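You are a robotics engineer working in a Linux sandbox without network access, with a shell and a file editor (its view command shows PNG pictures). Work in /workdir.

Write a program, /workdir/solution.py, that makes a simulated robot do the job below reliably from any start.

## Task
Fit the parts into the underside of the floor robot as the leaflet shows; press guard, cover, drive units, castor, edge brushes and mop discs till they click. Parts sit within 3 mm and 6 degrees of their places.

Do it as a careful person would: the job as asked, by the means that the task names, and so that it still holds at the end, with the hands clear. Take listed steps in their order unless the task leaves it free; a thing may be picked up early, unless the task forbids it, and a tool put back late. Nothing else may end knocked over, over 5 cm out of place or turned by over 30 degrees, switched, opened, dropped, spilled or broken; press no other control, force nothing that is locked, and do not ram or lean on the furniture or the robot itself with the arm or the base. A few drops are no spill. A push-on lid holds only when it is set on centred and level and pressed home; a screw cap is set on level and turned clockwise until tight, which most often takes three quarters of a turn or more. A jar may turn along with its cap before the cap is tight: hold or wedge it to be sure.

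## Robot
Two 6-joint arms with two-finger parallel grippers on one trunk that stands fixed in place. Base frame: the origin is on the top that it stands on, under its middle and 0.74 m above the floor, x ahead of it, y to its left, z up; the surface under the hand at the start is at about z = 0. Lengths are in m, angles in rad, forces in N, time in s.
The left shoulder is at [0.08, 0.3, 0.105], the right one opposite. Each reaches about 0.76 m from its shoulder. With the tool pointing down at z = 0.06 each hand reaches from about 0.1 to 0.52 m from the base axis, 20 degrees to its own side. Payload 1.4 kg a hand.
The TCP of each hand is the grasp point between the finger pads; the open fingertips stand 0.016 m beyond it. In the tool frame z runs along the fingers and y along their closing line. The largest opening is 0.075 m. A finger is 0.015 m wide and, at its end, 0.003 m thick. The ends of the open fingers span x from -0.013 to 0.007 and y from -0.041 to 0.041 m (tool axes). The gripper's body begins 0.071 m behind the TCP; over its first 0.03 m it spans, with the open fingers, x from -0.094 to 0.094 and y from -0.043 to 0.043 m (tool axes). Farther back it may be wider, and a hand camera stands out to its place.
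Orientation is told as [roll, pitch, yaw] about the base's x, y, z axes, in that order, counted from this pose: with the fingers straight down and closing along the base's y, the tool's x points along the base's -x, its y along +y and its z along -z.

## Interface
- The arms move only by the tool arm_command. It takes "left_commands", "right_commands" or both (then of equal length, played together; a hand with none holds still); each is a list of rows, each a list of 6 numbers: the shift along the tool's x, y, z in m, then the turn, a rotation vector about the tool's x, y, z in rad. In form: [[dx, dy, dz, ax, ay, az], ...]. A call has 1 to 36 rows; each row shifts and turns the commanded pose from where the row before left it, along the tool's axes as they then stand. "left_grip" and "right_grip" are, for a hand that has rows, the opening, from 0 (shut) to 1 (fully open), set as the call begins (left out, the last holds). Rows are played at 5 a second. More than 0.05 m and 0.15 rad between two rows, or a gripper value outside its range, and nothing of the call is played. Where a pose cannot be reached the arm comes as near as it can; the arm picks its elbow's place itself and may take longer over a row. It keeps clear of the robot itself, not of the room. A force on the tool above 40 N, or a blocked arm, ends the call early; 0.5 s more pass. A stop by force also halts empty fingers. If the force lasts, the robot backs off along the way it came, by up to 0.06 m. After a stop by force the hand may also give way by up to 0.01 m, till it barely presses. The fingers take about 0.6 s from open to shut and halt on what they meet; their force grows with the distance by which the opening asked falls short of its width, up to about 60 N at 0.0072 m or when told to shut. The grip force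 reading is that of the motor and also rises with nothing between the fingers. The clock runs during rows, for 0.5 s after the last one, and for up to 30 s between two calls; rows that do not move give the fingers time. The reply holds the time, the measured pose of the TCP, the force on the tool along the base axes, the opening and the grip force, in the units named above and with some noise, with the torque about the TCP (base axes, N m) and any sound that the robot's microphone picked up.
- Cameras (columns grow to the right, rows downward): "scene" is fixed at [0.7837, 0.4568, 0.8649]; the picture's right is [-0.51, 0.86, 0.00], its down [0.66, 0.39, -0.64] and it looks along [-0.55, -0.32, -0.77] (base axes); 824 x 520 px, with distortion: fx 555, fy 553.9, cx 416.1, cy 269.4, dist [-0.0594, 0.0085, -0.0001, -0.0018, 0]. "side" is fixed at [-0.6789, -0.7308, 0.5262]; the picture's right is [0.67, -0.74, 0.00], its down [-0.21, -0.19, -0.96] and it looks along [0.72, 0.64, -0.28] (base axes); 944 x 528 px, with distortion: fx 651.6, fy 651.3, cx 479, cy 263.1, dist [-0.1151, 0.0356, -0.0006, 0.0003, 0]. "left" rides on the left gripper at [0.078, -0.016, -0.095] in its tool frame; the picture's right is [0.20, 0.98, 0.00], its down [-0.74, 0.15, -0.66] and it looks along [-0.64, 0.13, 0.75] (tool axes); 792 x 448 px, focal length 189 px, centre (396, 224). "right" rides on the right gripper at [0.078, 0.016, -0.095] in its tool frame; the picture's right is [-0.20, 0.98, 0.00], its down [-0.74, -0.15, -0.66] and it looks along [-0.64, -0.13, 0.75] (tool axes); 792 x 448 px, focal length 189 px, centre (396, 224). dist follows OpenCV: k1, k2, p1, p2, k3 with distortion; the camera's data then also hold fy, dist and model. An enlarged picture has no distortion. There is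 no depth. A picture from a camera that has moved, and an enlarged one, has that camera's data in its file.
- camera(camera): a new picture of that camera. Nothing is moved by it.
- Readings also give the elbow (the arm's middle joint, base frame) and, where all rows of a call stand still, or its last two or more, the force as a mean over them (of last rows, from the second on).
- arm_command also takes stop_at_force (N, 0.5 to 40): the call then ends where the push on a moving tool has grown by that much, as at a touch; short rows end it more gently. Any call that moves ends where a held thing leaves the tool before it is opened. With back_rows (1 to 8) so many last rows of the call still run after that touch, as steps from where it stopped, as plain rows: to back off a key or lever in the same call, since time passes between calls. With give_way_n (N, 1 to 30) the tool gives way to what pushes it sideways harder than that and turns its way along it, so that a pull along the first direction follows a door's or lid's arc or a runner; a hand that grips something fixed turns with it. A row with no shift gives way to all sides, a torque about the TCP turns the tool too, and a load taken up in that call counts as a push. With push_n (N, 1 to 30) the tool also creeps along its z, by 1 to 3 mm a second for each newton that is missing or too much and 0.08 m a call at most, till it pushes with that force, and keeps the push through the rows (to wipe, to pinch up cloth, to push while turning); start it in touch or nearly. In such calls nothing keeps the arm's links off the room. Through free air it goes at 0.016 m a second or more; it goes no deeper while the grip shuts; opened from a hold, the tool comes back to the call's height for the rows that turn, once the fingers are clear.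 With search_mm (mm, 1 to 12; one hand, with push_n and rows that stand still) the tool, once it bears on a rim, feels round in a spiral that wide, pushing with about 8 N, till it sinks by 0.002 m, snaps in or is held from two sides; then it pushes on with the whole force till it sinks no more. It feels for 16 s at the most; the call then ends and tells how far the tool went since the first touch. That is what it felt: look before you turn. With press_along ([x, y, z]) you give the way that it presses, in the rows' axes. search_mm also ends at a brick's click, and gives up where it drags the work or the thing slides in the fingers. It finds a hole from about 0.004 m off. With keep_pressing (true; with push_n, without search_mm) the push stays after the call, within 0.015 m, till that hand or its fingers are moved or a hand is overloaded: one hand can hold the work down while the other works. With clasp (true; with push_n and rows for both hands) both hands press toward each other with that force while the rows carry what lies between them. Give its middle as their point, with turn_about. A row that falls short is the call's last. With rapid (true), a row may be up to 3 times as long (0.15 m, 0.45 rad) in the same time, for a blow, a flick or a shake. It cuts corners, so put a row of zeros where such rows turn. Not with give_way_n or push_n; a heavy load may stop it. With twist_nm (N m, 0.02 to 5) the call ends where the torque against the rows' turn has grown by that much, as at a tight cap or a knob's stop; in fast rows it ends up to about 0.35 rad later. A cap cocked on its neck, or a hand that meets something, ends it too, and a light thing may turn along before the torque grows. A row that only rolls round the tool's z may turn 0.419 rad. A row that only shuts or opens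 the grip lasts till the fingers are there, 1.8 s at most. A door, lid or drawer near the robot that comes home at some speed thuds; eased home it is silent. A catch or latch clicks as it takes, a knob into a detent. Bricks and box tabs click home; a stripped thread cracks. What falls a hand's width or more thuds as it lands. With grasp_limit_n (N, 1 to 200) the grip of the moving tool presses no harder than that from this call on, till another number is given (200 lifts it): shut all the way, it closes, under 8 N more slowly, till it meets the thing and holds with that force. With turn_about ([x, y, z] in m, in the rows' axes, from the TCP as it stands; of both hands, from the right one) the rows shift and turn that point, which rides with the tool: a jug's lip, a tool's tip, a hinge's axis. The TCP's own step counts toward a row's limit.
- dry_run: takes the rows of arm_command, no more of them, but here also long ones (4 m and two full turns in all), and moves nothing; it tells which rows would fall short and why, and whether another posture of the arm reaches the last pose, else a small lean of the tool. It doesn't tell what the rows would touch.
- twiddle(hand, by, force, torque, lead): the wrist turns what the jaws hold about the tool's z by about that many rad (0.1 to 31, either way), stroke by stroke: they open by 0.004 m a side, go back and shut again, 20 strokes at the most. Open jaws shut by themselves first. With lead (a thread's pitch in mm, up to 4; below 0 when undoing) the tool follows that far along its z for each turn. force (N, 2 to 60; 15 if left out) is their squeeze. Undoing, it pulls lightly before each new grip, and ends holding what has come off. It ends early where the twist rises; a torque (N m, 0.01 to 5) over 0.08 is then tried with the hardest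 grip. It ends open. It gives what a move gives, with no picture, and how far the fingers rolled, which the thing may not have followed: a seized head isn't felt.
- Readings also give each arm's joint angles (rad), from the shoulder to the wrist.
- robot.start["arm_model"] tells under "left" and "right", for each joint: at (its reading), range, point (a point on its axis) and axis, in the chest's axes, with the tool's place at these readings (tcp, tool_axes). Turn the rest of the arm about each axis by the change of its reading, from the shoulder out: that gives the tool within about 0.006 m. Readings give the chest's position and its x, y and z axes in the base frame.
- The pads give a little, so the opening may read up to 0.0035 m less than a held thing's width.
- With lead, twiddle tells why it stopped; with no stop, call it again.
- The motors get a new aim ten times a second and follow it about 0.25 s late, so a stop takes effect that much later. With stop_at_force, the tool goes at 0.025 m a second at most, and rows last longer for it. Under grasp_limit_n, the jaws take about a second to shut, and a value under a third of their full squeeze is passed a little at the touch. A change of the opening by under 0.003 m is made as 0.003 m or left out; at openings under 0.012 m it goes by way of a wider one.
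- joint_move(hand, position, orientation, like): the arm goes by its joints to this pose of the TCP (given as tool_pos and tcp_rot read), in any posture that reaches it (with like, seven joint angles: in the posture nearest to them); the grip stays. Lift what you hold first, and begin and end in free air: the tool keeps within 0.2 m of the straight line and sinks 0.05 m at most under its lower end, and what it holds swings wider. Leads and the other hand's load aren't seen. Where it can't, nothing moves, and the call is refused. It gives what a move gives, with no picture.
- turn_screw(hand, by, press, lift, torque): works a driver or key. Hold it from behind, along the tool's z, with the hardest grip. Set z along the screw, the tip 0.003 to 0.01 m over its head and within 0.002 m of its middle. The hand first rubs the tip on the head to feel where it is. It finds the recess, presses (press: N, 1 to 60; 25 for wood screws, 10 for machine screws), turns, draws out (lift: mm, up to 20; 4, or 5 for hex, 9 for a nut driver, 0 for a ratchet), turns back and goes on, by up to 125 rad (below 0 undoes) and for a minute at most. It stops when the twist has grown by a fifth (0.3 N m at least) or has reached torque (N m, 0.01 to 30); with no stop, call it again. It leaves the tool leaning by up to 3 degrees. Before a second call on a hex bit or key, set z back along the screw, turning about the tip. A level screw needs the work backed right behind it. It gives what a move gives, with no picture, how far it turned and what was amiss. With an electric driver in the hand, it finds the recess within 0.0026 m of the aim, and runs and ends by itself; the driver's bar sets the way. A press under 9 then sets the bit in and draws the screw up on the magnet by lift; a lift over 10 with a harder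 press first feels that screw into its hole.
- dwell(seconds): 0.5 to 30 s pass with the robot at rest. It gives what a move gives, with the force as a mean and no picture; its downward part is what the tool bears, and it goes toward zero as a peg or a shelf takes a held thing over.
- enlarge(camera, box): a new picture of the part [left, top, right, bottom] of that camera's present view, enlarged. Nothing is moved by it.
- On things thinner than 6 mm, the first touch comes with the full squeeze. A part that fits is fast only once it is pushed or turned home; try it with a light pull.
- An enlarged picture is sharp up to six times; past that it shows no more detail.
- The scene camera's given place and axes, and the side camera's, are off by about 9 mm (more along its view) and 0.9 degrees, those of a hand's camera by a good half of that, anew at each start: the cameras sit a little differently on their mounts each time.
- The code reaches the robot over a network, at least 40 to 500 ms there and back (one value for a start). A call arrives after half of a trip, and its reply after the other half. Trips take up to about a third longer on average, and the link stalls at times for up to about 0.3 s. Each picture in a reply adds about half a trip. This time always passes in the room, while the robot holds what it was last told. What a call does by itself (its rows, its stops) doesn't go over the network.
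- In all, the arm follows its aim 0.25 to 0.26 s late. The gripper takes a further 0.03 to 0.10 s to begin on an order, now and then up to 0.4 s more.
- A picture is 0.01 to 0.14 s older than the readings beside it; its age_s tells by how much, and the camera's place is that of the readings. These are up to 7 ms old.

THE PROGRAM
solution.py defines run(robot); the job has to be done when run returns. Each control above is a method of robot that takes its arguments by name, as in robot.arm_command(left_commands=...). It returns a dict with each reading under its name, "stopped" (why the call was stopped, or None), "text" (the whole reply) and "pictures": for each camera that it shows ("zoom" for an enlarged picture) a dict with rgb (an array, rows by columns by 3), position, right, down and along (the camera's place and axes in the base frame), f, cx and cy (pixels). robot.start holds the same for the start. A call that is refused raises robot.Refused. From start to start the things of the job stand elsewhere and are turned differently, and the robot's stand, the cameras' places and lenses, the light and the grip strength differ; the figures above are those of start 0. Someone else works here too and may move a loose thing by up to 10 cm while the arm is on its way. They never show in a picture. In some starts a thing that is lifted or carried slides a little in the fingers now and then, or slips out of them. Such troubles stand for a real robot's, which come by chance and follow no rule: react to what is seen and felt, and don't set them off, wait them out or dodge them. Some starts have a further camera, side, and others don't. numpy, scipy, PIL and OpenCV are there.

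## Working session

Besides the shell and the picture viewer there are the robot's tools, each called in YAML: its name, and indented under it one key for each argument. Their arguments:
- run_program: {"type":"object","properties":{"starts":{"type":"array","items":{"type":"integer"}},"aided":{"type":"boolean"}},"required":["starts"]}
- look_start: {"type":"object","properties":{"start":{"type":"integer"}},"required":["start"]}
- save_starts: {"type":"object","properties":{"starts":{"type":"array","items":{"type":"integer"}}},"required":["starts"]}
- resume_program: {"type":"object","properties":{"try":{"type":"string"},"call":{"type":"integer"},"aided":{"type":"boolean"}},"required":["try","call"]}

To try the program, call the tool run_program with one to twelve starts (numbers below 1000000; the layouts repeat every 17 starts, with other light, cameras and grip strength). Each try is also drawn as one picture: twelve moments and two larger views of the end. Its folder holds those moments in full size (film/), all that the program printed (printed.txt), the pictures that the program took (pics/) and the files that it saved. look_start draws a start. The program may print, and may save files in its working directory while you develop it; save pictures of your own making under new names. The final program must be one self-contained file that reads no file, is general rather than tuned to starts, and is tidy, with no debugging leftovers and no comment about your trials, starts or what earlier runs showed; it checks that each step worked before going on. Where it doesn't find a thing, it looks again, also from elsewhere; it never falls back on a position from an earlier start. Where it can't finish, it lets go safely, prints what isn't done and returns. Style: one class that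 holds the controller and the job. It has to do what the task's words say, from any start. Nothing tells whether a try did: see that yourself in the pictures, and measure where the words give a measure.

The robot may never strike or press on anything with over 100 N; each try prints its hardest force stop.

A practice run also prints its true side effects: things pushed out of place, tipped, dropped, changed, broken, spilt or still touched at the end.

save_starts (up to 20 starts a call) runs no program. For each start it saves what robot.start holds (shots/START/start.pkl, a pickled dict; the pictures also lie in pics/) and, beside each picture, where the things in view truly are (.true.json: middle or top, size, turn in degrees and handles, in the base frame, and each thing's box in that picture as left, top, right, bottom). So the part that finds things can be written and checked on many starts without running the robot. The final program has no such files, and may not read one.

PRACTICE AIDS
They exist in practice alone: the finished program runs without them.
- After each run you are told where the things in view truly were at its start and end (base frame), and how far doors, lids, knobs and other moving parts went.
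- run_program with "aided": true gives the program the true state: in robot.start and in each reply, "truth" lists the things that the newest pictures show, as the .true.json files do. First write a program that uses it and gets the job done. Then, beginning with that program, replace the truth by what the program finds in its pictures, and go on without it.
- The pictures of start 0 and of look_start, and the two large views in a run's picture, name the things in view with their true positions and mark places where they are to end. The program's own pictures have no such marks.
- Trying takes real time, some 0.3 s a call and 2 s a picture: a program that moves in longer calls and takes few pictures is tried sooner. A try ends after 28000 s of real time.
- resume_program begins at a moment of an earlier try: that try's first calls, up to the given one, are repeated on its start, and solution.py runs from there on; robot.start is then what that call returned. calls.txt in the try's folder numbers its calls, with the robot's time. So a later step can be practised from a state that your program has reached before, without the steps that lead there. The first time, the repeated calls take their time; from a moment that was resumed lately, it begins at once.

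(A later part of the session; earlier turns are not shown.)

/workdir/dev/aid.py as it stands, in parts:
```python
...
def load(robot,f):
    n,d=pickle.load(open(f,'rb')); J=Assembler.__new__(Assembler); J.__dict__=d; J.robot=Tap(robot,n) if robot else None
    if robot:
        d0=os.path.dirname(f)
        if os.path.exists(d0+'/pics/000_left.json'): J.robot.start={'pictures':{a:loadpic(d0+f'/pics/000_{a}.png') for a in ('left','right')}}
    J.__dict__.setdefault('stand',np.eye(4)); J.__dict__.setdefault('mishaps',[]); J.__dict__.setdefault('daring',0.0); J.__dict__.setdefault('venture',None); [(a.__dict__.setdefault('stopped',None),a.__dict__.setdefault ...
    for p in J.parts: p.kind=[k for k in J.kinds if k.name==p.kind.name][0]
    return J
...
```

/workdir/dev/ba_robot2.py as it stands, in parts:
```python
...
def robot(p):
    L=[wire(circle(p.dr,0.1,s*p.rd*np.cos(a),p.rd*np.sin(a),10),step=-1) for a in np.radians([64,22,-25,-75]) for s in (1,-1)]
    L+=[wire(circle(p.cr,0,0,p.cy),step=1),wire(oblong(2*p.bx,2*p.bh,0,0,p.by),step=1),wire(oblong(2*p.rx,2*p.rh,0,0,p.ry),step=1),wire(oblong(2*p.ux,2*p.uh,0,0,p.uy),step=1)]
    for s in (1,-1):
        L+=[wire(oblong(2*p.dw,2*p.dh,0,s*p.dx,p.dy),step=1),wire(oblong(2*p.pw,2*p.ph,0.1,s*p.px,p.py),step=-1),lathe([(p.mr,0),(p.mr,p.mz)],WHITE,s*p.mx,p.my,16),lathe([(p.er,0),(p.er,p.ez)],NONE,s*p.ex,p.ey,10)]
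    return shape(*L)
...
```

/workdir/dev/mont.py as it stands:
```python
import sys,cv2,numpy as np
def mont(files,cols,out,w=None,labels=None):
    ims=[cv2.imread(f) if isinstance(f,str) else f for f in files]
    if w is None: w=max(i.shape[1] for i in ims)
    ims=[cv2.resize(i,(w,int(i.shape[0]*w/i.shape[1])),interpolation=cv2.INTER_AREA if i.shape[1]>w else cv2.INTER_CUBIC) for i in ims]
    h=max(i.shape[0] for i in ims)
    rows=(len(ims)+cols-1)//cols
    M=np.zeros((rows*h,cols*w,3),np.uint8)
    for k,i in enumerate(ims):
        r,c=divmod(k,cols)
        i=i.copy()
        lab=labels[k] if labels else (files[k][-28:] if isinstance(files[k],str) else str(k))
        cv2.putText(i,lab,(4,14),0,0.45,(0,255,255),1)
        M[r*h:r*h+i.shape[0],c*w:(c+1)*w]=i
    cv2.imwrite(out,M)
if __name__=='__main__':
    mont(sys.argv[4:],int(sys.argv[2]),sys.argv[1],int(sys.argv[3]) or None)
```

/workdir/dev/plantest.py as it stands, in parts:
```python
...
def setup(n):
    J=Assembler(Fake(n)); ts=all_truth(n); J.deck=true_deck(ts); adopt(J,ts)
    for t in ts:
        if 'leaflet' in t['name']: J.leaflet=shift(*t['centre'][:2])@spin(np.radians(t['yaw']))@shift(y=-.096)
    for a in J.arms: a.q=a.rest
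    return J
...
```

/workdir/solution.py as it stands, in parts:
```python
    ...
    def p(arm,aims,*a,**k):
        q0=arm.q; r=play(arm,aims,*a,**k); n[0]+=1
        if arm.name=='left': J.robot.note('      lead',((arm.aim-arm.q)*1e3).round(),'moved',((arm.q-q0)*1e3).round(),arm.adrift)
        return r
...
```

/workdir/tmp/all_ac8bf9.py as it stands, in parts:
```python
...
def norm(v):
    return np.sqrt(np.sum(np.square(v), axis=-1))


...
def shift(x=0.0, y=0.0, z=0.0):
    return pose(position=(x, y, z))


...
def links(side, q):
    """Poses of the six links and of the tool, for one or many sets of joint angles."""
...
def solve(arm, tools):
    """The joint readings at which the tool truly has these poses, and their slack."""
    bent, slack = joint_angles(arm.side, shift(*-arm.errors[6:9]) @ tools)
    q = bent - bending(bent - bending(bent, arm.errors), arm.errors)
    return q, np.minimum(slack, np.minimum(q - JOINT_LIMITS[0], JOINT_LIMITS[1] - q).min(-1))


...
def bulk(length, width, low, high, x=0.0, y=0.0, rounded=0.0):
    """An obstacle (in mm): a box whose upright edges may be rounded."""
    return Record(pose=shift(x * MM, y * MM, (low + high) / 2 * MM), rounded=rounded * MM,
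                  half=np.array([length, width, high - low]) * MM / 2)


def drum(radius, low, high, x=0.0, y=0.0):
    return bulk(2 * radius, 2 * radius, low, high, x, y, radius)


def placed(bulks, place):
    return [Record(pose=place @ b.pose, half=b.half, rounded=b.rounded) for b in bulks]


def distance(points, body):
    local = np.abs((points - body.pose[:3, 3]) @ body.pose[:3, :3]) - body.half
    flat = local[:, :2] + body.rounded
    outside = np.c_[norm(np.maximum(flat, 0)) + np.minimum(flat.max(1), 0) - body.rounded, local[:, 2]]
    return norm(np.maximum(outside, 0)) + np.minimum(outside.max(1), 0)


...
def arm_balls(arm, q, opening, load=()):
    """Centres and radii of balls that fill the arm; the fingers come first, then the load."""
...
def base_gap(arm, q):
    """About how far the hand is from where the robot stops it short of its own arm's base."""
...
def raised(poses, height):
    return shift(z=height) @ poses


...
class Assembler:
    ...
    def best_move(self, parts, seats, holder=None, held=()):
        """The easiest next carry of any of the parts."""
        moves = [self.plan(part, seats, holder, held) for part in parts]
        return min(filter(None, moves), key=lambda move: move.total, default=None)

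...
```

```bash
cd /workdir && cat dev/src/i_search.py dev/src/a_geom.py
```

```text
    # -------------------------------------------------------- searching

    def ground(self, spots):
        """The height of the table, the board or the floor robot under each spot."""
        on_board = (np.abs(carry(inverse(self.board), spots)[:, :2]) < BOARD_HALF).all(1)
        on_deck = norm((spots - self.deck[:3, 3])[:, :2]) < 0.137
        return np.where(on_deck, DECK_HEIGHT, on_board * BOARD_HEIGHT)

    def uneven(self, kind, place):
        """Whether a part that lies there may well lie tilted."""
        middle = kind.model.centre
        levels = self.ground(carry(place, middle + 1.2 * (kind.corners - middle)))
        return np.ptp(levels) > 0 or levels[0] == DECK_HEIGHT

    def patch_spots(self, middle, with_deck):
        """The spots of a square patch where a missing part may lie."""
        spots = middle + np.mgrid[-15:16, -15:16, 0:1].reshape(3, -1).T * 8 * MM
        spots[:, 2] = self.ground(spots)
        free = clearances(spots + [0, 0, 11 * MM], 0.0, self.obstacles()) > 3 * MM
        return spots[free & (with_deck | (spots[:, 2] < DECK_HEIGHT))]

    def patch_views(self, spots, tried):
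        """Two views of the spots, if possible by the hand on their side."""
        views = []
        for arm in self.arms[::1 if spots[:, 1].mean() > 0 else -1]:
            for _ in range(2 - len(views)):
                with suppress(RuntimeError):
                    view = self.view_from_elsewhere(arm, spots[::len(spots) // 40 + 1] + [0, 0, 0.02], 0.27, tried)
                    views.append(self.covered(view))
                    views[-1].blockers.append((self.deck_model.hulls, self.deck))
        return views

    def examine(self, start, views):
        """The fit of a kind of part to the views, near a pose at which it may lie."""
        kind = start.kind
        tilt, height = (0.16, 6 * MM) if self.uneven(kind, start.pose) else (0.03, 2 * MM)
        covariance = np.diag([5 * MM, 5 * MM, height, tilt, tilt, 0.12]) ** 2
        guess = anneal(kind.sketch, start.pose, covariance, views)
        if guess.score < 0.4:
            return Record(kind=kind, pose=guess.pose, quality=0.0)
        place = refine(kind.model, guess.pose, views, np.linalg.inv(covariance), (6, 4, 3), start.pose).pose
        places = look_alikes(kind, place)
        fits = [[verify(kind.model, each, view) for view in views] for each in places]
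        best = np.argmax([sum(found.merit for found in each) for each in fits])
        return Record(kind=kind, pose=places[best], quality=np.mean([found.quality for found in fits[best]]))

    def recognise(self, spots, views, missing, finds):
        """Adds to finds the fits of the missing parts to the likeliest places among the spots."""
        def sure():
            return [find for _, find in self.allot(missing, finds) if find.quality > SURE]

        def wanted(kind):
            return sum(part.kind is kind for part in missing) > sum(find.kind is kind for find in sure())

        tried, known = [], None
        while known != len(sure()):
            known, starts = len(sure()), []
            taken = [body for find in sure() for body in placed(find.kind.bulks, find.pose)]
            spots = spots[clearances(spots + [0, 0, 11 * MM], 0.0, taken) > 6 * MM]
            for kind, side in [(kind, side) for kind in self.kinds for side in kind.sides if wanted(kind)]:
                count = 36 if abs(side[2, 2]) < 0.5 else 1 if kind.round else 18
                stances = resting(kind, side, np.arange(count) * np.pi / 18)
                starts += [Record(kind=kind, pose=start, score=score) for start, score in
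                           prospects(kind.sketch, stances, spots, views, 4 * MM, 2 + len(kind.seats)) if score > 0.08]
            for start in sorted(starts, key=lambda start: -start.score):
                new = not any(other.kind is start.kind and np.allclose(other.pose, start.pose) for other in tried)
                if new and wanted(start.kind) and not any(overlap(start, find) for find in sure()):
                    tried.append(start)
                    finds.append(self.examine(start, views))

    def allot(self, missing, finds):
        """Pairs of a missing part and the best find of its kind that nothing else lies on."""
        pairs, taken = [], [part for part in self.parts if part.pose is not None and part.seat is None]
        for find in sorted(finds, key=lambda find: -find.quality):
            vacant = [part for part in missing if part.kind is find.kind and all(part is not other for other, _ in pairs)]
            fitted = [part for part in self.parts if part.kind is find.kind and part.seat is not None]
            if vacant and find.quality > SEEN and not any(overlap(find, other) for other in taken + fitted):
                pairs.append((vacant[0], find))
                taken.append(find)
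        return pairs

    def confirm(self, find, tried):
        """Settles a doubtful find by a closer look."""
        find.quality = 0.0
        for arm in self.arms[::1 if find.pose[1, 3] > 0 else -1]:
            with suppress(RuntimeError):
                view = self.covered(self.view_from_elsewhere(arm, carry(find.pose, find.kind.corners), 0.2, tried))
                view.blockers.append((self.deck_model.hulls, self.deck))
                found = locate(find.kind.model, find.pose, np.diag([3 * MM] * 3 + [0.05] * 3) ** 2, [view])
                self.trace("confirm", view, find.kind.model, found, find.pose)
                if found.quality > 0.38 and found.edge > 0.65:
                    find.pose, find.quality = found.pose, max(found.quality, SURE + 0.01)
                return

    def search(self):
        """Looks over the table, patch by patch and twice if need be, until no part is missing."""
        missing = [part for part in self.parts if part.pose is None]
        lasts = [part.last[:3, 3] * [1, 1, 0] for part in missing if part.last is not None]
        middles = sorted(lasts + self.patches(), key=lambda middle: min([norm(middle - last) for last in lasts], default=0))
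        tried, finds = [], []
        for number, middle in enumerate(lasts + 2 * middles):
            spots = self.patch_spots(middle, bool(lasts))
            views = self.patch_views(spots, tried) if len(spots) > 30 else []
            if views:
                self.recognise(spots, views, missing, finds)
            self.trace("patch", number, middle.round(2), len(views), [(f.kind.name[:9], round(float(f.quality), 2)) for _, f in self.allot(missing, finds)])
            while True:
                pairs = self.allot(missing, finds)
                doubtful = [find for _, find in pairs if find.quality <= SURE]
                if not doubtful or (len(pairs) < len(missing) and number < len(middles)):
                    break
                self.confirm(doubtful[-1], tried)
            if len(pairs) == len(missing):
                break
        for part, find in pairs:
            part.pose, part.last = find.pose, None
            self.trace("found", part.kind.name, (part.pose[:3, 3] * 1e3).round(), round(np.degrees(tilt_of(part.pose))), round(find.quality, 2))
        for part in missing:
            if part.pose is None:
                raise RuntimeError(f"a {part.kind.name} was not found")

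    def patches(self):
        """The middles of the patches around the board, the likeliest first."""
        middles = np.array(list(product(np.arange(-0.6, 0.61, 0.24), np.arange(-0.44, 0.45, 0.22), [0])))
        middles = middles[np.argsort(norm((np.abs(middles) - [0.28, 0, 0]) * [1, 0.9, 1]) + 0.1 * middles[:, 1])]
        middles = carry(self.board, middles)
        return [m for m in middles if min(norm(m[:2] - [0.06, y]) for y in (0.3, -0.3)) < 0.66 and m[0] > -0.15]
"""Fits thirteen parts into the underside of a floor robot, in the order of its leaflet.

Everything is located by fitting edge models to enlarged pictures. The hand cameras are
calibrated against the fingers and the floor robot, so that each pick and each insertion
is steered by what one picture shows of both the part and its place.
"""
from contextlib import suppress
from itertools import product
from types import SimpleNamespace as Record

import cv2
import numpy as np
from scipy.optimize import least_squares
from scipy.sparse.csgraph import dijkstra
from scipy.spatial.transform import Rotation

MM = 0.001
X_AXIS, Y_AXIS, Z_AXIS = np.eye(3)
TOOL_DOWN = np.diag([-1.0, 1.0, -1.0])


# ---------------------------------------------------------------- poses

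def norm(v):
    return np.sqrt(np.sum(np.square(v), axis=-1))


def unit(v):
    return v / (norm(v)[..., None] + 1e-12)


def cross(a, b):
    a, b = np.asarray(a), np.asarray(b)
    return a[..., [1, 2, 0]] * b[..., [2, 0, 1]] - a[..., [2, 0, 1]] * b[..., [1, 2, 0]]


def rot(vector):
    """Rotation matrices of one or many rotation vectors."""
    return Rotation.from_rotvec(np.reshape(vector, (-1, 3))).as_matrix().reshape(np.shape(vector) + (3,))


def rotvec(matrix):
    return Rotation.from_matrix(matrix).as_rotvec()


def pose(rotation=np.eye(3), position=(0.0, 0.0, 0.0)):
    """One or many 4 x 4 poses."""
    rotation, position = np.asarray(rotation), np.asarray(position)
    out = np.zeros(np.broadcast_shapes(rotation.shape[:-2], position.shape[:-1]) + (4, 4))
    out[..., :3, :3], out[..., :3, 3], out[..., 3, 3] = rotation, position, 1.0
    return out


def shift(x=0.0, y=0.0, z=0.0):
    return pose(position=(x, y, z))


def spin(angle, axis=Z_AXIS):
    return pose(rot(np.multiply.outer(angle, axis)))


def inverse(poses):
    back = np.swapaxes(poses[..., :3, :3], -1, -2)
    return pose(back, -(back @ poses[..., :3, 3:])[..., 0])


def carry(poses, points):
    """Points (n x 3, or one) moved by one or many poses."""
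    points = np.asarray(points, float)
    if points.ndim == 1:
        return poses[..., :3, :3] @ points + poses[..., :3, 3]
    return points @ np.swapaxes(poses[..., :3, :3], -1, -2) + poses[..., None, :3, 3]


def nudge(poses, step, pivot=np.zeros(3)):
    """Poses shifted by step[:3] and turned by step[3:], along outer axes, about an own point."""
    step = np.asarray(step, float)
    turned = rot(step[..., 3:]) @ poses[..., :3, :3]
    return pose(turned, carry(poses, pivot) + step[..., :3] - turned @ pivot)


def gap(start, end, pivot=np.zeros(3)):
    """The step that nudges start into end."""
    turn = rotvec(end[..., :3, :3] @ np.swapaxes(start[..., :3, :3], -1, -2))
    return np.concatenate([carry(end, pivot) - carry(start, pivot), turn], axis=-1)


def framed(rotation, sigmas):
    """Information matrix of six standard deviations that are given along other axes."""
    axes = np.kron(np.eye(2), rotation)
    return axes @ np.diag(np.asarray(sigmas, float) ** -2) @ axes.T
```

```bash
cd /workdir && grep -c "would meet" runs/02[4-9]*/log.txt | grep -v ":0"; grep -h "would meet" runs/029_start183/log.txt | head -3 | cut -c1-420; echo; grep -hE "TROUBLE" runs/028*/log.txt runs/029*/log.txt | cut -c1-120
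```

```text
runs/025_start124/log.txt:2
runs/025_start125/log.txt:2
runs/026_start137/log.txt:1
runs/026_start140/log.txt:32
runs/026_start142/log.txt:8
runs/026_start148/log.txt:128
runs/029_start171/log.txt:3
runs/029_start174/log.txt:29
runs/029_start183/log.txt:13
320 arm_command right_commands=10 z 29.1 F [0.8, -1.3, -0.3] op 0.075 0.1  right hand out of reach, approached as far as the arm can: row 1 (row 1: the arm would meet the robot's body; short by 0.01 m and 0.017 rad)
321 arm_command right_commands=4 z 29.3 F [0.0, -0.3, 0.4] op 0.075 0.1  right hand out of reach, approached as far as the arm can: row 1 (row 1: the arm would meet the robot's body; short by 0.012 m and 0.017 rad)
322 arm_command right_commands=4 z 29.3 F [-0.7, -0.4, -0.6] op 0.075 0.0  right hand out of reach, approached as far as the arm can: row 1 (row 1: the arm would meet the robot's body; short by 0.012 m and 0.017 rad)

>> 450 TROUBLE the right arm was stopped on its way
>> 230 TROUBLE the battery is not held as it should be
>> 341 TROUBLE the right arm was stopped on its way
>> 530 TROUBLE the battery is not held as it should be
>> 564 TROUBLE the battery is not held as it should be
>> 590 TROUBLE the battery is not held as it should be
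>> 619 TROUBLE the battery is not held as it should be
>> 644 TROUBLE the battery is not held as it should be
>> 670 TROUBLE the battery is not held as it should be
>> 695 TROUBLE the battery is not held as it should be
>> 722 TROUBLE the battery is not held as it should be
>> 745 TROUBLE the battery is not held as it should be
>> 852 TROUBLE the right arm was stopped on its way
>> 308 TROUBLE the battery cover does not go in
>> 112 TROUBLE the brush roller is not where it was
>> 545 TROUBLE the battery cover is not held as it should be
>> 684 TROUBLE the drive unit is not where it was
>> 1088 TROUBLE the left arm does not get where it should
>> 130 TROUBLE the brush roller is not where it was
>> 322 TROUBLE the fingers do not get around the battery cover
>> 408 TROUBLE the drive unit is not held as it should be
>> 516 TROUBLE the fingers do not get around the drive unit
>> 533 TROUBLE the fingers do not get around the drive unit
>> 588 TROUBLE the fingers do not get around the drive unit
>> 627 TROUBLE the fingers do not get around the drive unit
>> 750 TROUBLE the castor is not in its place
>> 365 TROUBLE the left arm was stopped on its way
>> 485 TROUBLE the drive unit is not held as it should be
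>> 323 TROUBLE the right arm does not get where it should
>> 541 TROUBLE the right arm does not get where it should
>> 706 TROUBLE the castor does not go in
```

```bash
cd /workdir && cat > dev/qstat.py <<'E'
from plantest import *
for n in map(int,sys.argv[1:]):
    J=setup(n); out=[]; moves=0
    for k in J.kinds:
        for _ in range(12):
            loose=[p for p in J.parts if p.kind is k and p.seat is None]
            if not loose: break
            taken=[p.seat[:3,3] for p in J.parts if p.kind is k and p.seat is not None]; seats=[s for s in k.seats if all(norm(s[:3,3]-t)>MM for t in taken)]
            m=J.best_move(loose,seats); moves+=1
            if m is None: out.append('NONE '+k.name); p=loose[0]; p.seat=seats[0]; p.pose=J.deck@p.seat; continue
            for tag,T in (('p',m.start@m.grip.pose),('s' if m.seat is None else 'S',m.stand@m.way@m.grip.pose)):
                q=solve(m.arm,raised(T,np.array([0,0,0])[:1,None,None][0,0,0]))[0]; q2=solve(m.arm,raised(T,HOVER))[0]
                bg=min(base_gap(m.arm,q),base_gap(m.arm,q2))*1e3
                if max(q[2],q2[2])>2.42 or bg<25: out.append(f'{k.name[:6]}.{tag}{(T[:2,3]*1e3).round().astype(int)} e{max(q[2],q2[2]):.2f} g{bg:.0f}')
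            if m.seat is None: m.part.pose=m.stand@m.way
            else: m.part.seat=m.seat@m.way; m.part.pose=J.deck@m.part.seat
    print(n,moves,*out,sep=' | ',flush=True)
E
cd dev && (python qstat.py 0 1 2 3 4 5 6 7 8 > ../tmp/q1.txt & python qstat.py 9 10 11 12 13 14 15 16 > ../tmp/q2.txt; wait); cat ../tmp/q1.txt ../tmp/q2.txt
```

```text
0 | 16 | drive .s[233 402] e2.69 g24 | castor.s[203 442] e2.57 g16
1 | 19 | drive .p[239  42] e2.57 g74 | castor.p[205  43] e2.54 g85 | edge b.p[288 220] e2.45 g85 | edge b.p[186 249] e2.46 g28 | mop di.p[ 137 -443] e2.43 g27
2 | 17 | batter.p[ 33 137] e2.61 g16 | drive .s[233 158] e2.54 g43 | edge b.p[193 343] e2.59 g27 | mop di.p[ 213 -340] e2.52 g37
3 | 17 | brush .s[121  85] e2.58 g28 | batter.p[209 363] e2.26 g21 | drive .s[236  -6] e2.46 g98 | castor.s[203 442] e2.58 g16 | mop di.S[258 241] e2.25 g22
4 | 18 | batter.p[ 19 158] e2.36 g11 | drive .s[ 117 -120] e2.47 g34 | castor.s[114 -84] e2.75 g14 | edge b.p[174 459] e2.37 g16 | mop di.p[ 143 -219] e2.57 g16
5 | 17
6 | 20 | batter.p[133 428] e2.57 g16 | drive .s[239 397] e2.47 g60 | drive .p[238 401] e2.53 g47 | drive .s[203 442] e2.52 g23 | drive .p[ 270 -162] e2.53 g98 | castor.s[234 404] e2.56 g31
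7 | 20
8 | 20 | drive .p[ 268 -439] e2.76 g41 | castor.s[ 263 -480] e2.51 g64 | edge b.p[297 219] e2.47 g76 | mop di.p[ 235 -335] e2.31 g22 | mop di.p[ 187 -412] e2.34 g23
9 | 16 | batter.p[161 403] e2.34 g12 | drive .s[203 443] e2.51 g23 | drive .s[ 113 -120] e2.47 g18 | castor.s[203 482] e2.42 g51
10 | 16 | batter.p[  74 -114] e2.54 g34
11 | 17 | castor.s[203 442] e2.58 g16 | edge b.p[120 458] e2.48 g33
12 | 18 | batter.p[  82 -119] e2.47 g7
13 | 18 | drive .s[120 -89] e2.47 g24 | castor.s[114 -84] e2.75 g14 | edge b.p[204 362] e2.48 g39
14 | 15 | batter.p[183 365] e2.44 g38
15 | 17 | drive .s[233 442] e2.54 g43 | castor.s[203 482] e2.42 g51
16 | 20 | drive .p[238 -41] e2.51 g94 | drive .s[ 209 -475] e2.54 g86 | drive .p[ 208 -480] e2.55 g45
```

```bash
cd /workdir && ls runs/029_start183 | grep -v "^v" | tr '\n' ' '; echo; sed -n 318,322p runs/029_start183/calls.txt | cut -c1-300; ls tmp/*.py dev/*.py | tr '\n' ' '; grep -n "would meet" runs/029_start174/log.txt | cut -c1-60 | sed -n '1p;$p'; grep -n "would meet" runs/029_start171/log.txt | cut -c1-260
```

```text
c1035.pkl c1090.pkl c1137.pkl c1177.pkl c124.pkl c163.pkl c200.pkl c237.pkl c273.pkl c294.pkl c320.pkl c323.pkl c390.pkl c405.pkl c434.pkl c473.pkl c504.pkl c520.pkl c541.pkl c558.pkl c566.pkl c58.pkl c590.pkl c706.pkl c721.pkl c728.pkl c859.pkl c877.pkl c915.pkl c935.pkl c979.pkl calls.txt film film.png log.txt pics printed.txt solution.py 
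318 902.4 s arm_command
319 904.1 s arm_command
320 905.1 s arm_command
321 915.3 s arm_command
322 916.9 s arm_command
dev/aid.py dev/ba_finger.py dev/ba_joint.py dev/ba_parts.py dev/ba_robot.py dev/ba_robot2.py dev/build.py dev/chk.py dev/e.py dev/ed.py dev/fitfix.py dev/kin.py dev/kinerr.py dev/lib.py dev/mont.py dev/plantest.py dev/qstat.py dev/resid.py dev/seated.py dev/stat1.py dev/stat2.py dev/stat3.py dev/stat4.py dev/stub_full.py dev/surv.py dev/t.py dev/t2.py dev/t_label.py dev/truth.py dev/vis0.py tmp/all_2d0ba4.py tmp/all_868cb2.py tmp/all_ac8bf9.py tmp/all_c63434.py tmp/built.py tmp/e1.py 415:289 arm_command left_commands=6 z 69.5 F [-0.6, -0.4, 0.
457:323 arm_command left_commands=10 z 37.5 F [0.0, 0.9, 0.5
1517:1084 arm_command left_commands=36 z 81.7 F [0.3, -0.9, 0.9] op 0.0363 0.0  left hand out of reach, approached as far as the arm can: row 13 (row 13: the arm would meet the robot's body; short by 0.003 m and 0.122 rad)
1519:1086 arm_command left_commands=28 z 81.1 F [0.1, -0.7, 0.5] op 0.0363 0.1  left hand out of reach, approached as far as the arm can: row 5 (row 5: the arm would meet the robot's body; short by 0.001 m and 0.07 rad)
1521:1088 arm_command left_commands=28 z 80.2 F [-0.2, 0.3, 1.2] op 0.0363 0.1  left hand out of reach, approached as far as the arm can: row 5 (row 5: the arm would meet the robot's body; short by 0.002 m and 0.07 rad)
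```

```bash
cd /workdir/dev && cat > t.py <<'E'
from aid import *
def gaps(arm,q):
    nominal = Record(**{**vars(arm), "errors": 0 * arm.errors})
    c,r=arm_balls(nominal,q,arm.opening); nf=2*len(FINGER_BALLS); nh=nf+len(PALM_BALLS)+1
    out=[]
    fr=links(arm.side,q)
    up=[Record(pose=fr[1]@shift(z=.132),half=np.array([.035,.035,.132]),rounded=.035)]
    for name,bs in (('mast',STAND_BULKS[:3]),('base',placed([bulk(22,166,0,42),drum(39,0,144)],shift(.06,.3*arm.side))),('upper',up)):
        g=np.min([distance(c,b) for b in bs],0)-r
        out.append(f'{name} f{g[:nf].min()*1e3:.0f} palm{g[nf:nh-1].min()*1e3:.0f} cam{g[nh-1]*1e3:.0f} link{g[nh:].min()*1e3:.0f}')
    return out
for run,cs,k in (('029_start183',(320,323,541),1),('029_start171',(1090,1088),0)):
    for c in cs:
        f=f'../runs/{run}/c{c}.pkl'
        if os.path.exists(f):
            J=load(None,f); a=J.arms[k]; print(run,c,a.q.round(2),(links(a.side,a.q)[-1][:3,3]*1e3).round(),*gaps(a,a.q),round(base_gap(a,a.q)*1e3),sep=' | ')
E
python t.py; ls ../runs/029_start171/c10*; sed -n '/^53[0-9] /,/^542 /p' ../runs/029_start183/log.txt | cut -c1-250 | head -30
```

```text
029_start183 | 320 | [ 2.05 -0.07  2.63  0.65  2.31 -1.43] | [110. -84.  29.] | mast f5 palm33 cam102 link19 | base f40 palm56 cam144 link109 | upper f98 palm89 cam135 link-77 | 23
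029_start183 | 323 | [ 2.05 -0.07  2.63  0.65  2.31 -1.44] | [110. -84.  29.] | mast f5 palm33 cam102 link19 | base f41 palm56 cam145 link109 | upper f98 palm89 cam136 link-77 | 24
029_start183 | 541 | [ 2.05 -0.34  2.69  0.71  2.34 -1.74] | [114. -83.  63.] | mast f48 palm43 cam101 link47 | base f50 palm34 cam156 link98 | upper f98 palm69 cam155 link-77 | 12
029_start171 | 1088 | [ 0.65 -0.41  2.34  1.27  1.59 -0.42] | [160. 249.  80.] | mast f187 palm184 cam280 link211 | base f57 palm57 cam28 link94 | upper f44 palm49 cam6 link-77 | 11
../runs/029_start171/c1002.pkl
../runs/029_start171/c1020.pkl
../runs/029_start171/c1050.pkl
../runs/029_start171/c1079.pkl
../runs/029_start171/c1082.pkl
../runs/029_start171/c1088.pkl
530 arm_command right_commands=3 z 41.7 F [0.6, -0.8, -0.5] op 0.0446 0.0  
531 arm_command right_commands=3 z 41.5 F [0.8, 0.3, -0.9] op 0.0446 0.1  
532 arm_command right_commands=4 grasp_limit_n=45.0 right_grip=0.0 z 41.3 F [0.4, 0.8, 0.2] op 0.0274 43.7  
533 arm_command right_commands=10 z 82.4 F [-0.3, 0.2, -1.7] op 0.0274 43.7  
534 enlarge camera=right box=[300 153 473 250]  
    part q 0.60 c 0.40 e 0.95 s 0.71 n 122 [-0.6 -0.6  1.   0.1 -0.1 -0.1]
535 arm_command right_commands=13 z 211.6 F [1.3, 0.7, 1.0] op 0.0274 43.9  
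536 arm_command right_commands=27 z 86.5 F [-0.1, -0.3, 0.8] op 0.0274 43.7  
537 arm_command right_commands=5 z 63.0 F [-5.4, -2.7, 21.7] op 0.0274 43.5  
538 joint_move hand=right z 63.8 F [-0.2, -0.4, 4.3] op 0.0274 43.5  
539 arm_command right_commands=4 z 63.4 F [-4.3, -2.6, 23.6] op 0.0274 43.7  
540 joint_move hand=right z 63.9 F [-0.5, -1.0, 3.9] op 0.0274 43.7  
541 arm_command right_commands=4 z 63.1 F [-3.9, -3.4, 23.6] op 0.0274 43.8  
>> 541 TROUBLE the right arm does not get where it should
checkpoint c541 541
542 arm_command right_commands=4 right_grip=0.0 z 63.1 F [-4.3, -2.8, 23.3] op 0.0274 44.1  
```

```bash
cd /workdir && cat > solution.py <<'E'
import cv2, numpy as np
def run(robot):
    for cam in ('scene','side','right','left'):
        try:
            r=robot.camera(camera=cam); p=r['pictures'][cam]
            cv2.imwrite(f'my_{cam}.png',p['rgb'][...,::-1])
            if cam in ('scene','side'):
                d=np.array([0.06,-0.11,0.09])-np.array(p['position']); z=d@np.array(p['along'])
                u=p['cx']+p['f']*d@np.array(p['right'])/z; v=p['cy']+p['f']*d@np.array(p['down'])/z
                r=robot.enlarge(camera=cam,box=[int(max(0,u-130)),int(max(0,v-90)),int(u+130),int(v+90)])
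                cv2.imwrite(f'my_{cam}_z.png',r['pictures']['zoom']['rgb'][...,::-1])
        except Exception as e: print(cam,e)
    print(r['right_wrist_force'],r['right_torque'],r['right_joint angles'])
E
```

```text
(no output)
```

resume_program:
  try: "029_start183"
  call: 539

```text
start 183: the program crashed; ended at 1349 s after 6 calls; force stops 0; side effects: robot castor is still touched; picture: runs/032_start183/film.png
truly, at the start (base frame, m): floor robot middle [0.343, 0.17, 0.049], turned -90.0 degrees; brush roller middle [0.466, 0.536, 0.027], turned -69.0 degrees; battery pack middle [0.287, 0.409, 0.028], turned -81.0 degrees; dust box middle [0.33, -0.04, 0.029], turned -90.0 degrees; filter cassette middle [0.327, -0.18, 0.022], turned 79.0 degrees; roller guard middle [0.375, 0.44, 0.019], turned -90.0 degrees; battery cover middle [0.095, 0.466, 0.006], turned -85.0 degrees; drive unit middle [0.482, -0.027, 0.026], turned 0.0 degrees; edge brush middle [0.297, 0.521, 0.023], turned 157.0 degrees; mop disc middle [0.251, -0.03, 0.023], turned -15.0 degrees; drive unit middle [0.411, -0.084, 0.026], turned 29.0 degrees; edge brush middle [0.205, 0.364, 0.023], turned 151.0 degrees; mop disc middle [0.192, -0.144, 0.023], turned -63.0 degrees; ball castor middle [0.47, -0.13, 0.026], turned -132.0 degrees
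truly, at the end (base frame, m): floor robot middle [0.343, 0.17, 0.049], turned -90.0 degrees; brush roller middle [0.341, 0.17, 0.076], turned -90.0 degrees; dust box middle [0.33, -0.04, 0.029], turned -90.0 degrees; filter cassette middle [0.327, -0.18, 0.022], turned 79.0 degrees; roller guard middle [0.341, 0.17, 0.081], turned -90.0 degrees; battery cover middle [0.411, 0.17, 0.08], turned -90.0 degrees; drive unit middle [0.339, 0.062, 0.077], turned 90.0 degrees; edge brush middle [0.297, 0.521, 0.023], turned 157.0 degrees; mop disc middle [0.251, -0.03, 0.023], turned -15.0 degrees; drive unit middle [0.339, 0.278, 0.077], turned -90.0 degrees; edge brush middle [0.205, 0.364, 0.023], turned 151.0 degrees; mop disc middle [0.192, -0.144, 0.023], turned -64.0 degrees; ball castor middle [0.136, -0.088, 0.06], turned -134.0 degrees; floor robot board middle [0.335, 0.17, 0.006], turned -90.0 degrees; tile scrubber board middle [0.082, 0.17, -0.217], turned -90.0 degrees
scene 543 is not a number from 0 to 520
Traceback (most recent call last):
  File "solution.py", line 13, in run
    print(r['right_wrist_force'],r['right_torque'],r['right_joint angles'])
          ~^^^^^^^^^^^^^^^^^^^^^
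KeyError: 'right_wrist_force'
```

```bash
cd /workdir/runs/032_start183 && ls; python ../../dev/mont.py ../../tmp/m.png 2 700 my_scene.png my_side_z.png my_right.png my_side.png
```

```text
calls.txt
film
film.png
my_left.png
my_right.png
my_scene.png
my_side.png
my_side_z.png
pics
printed.txt
solution.py
```

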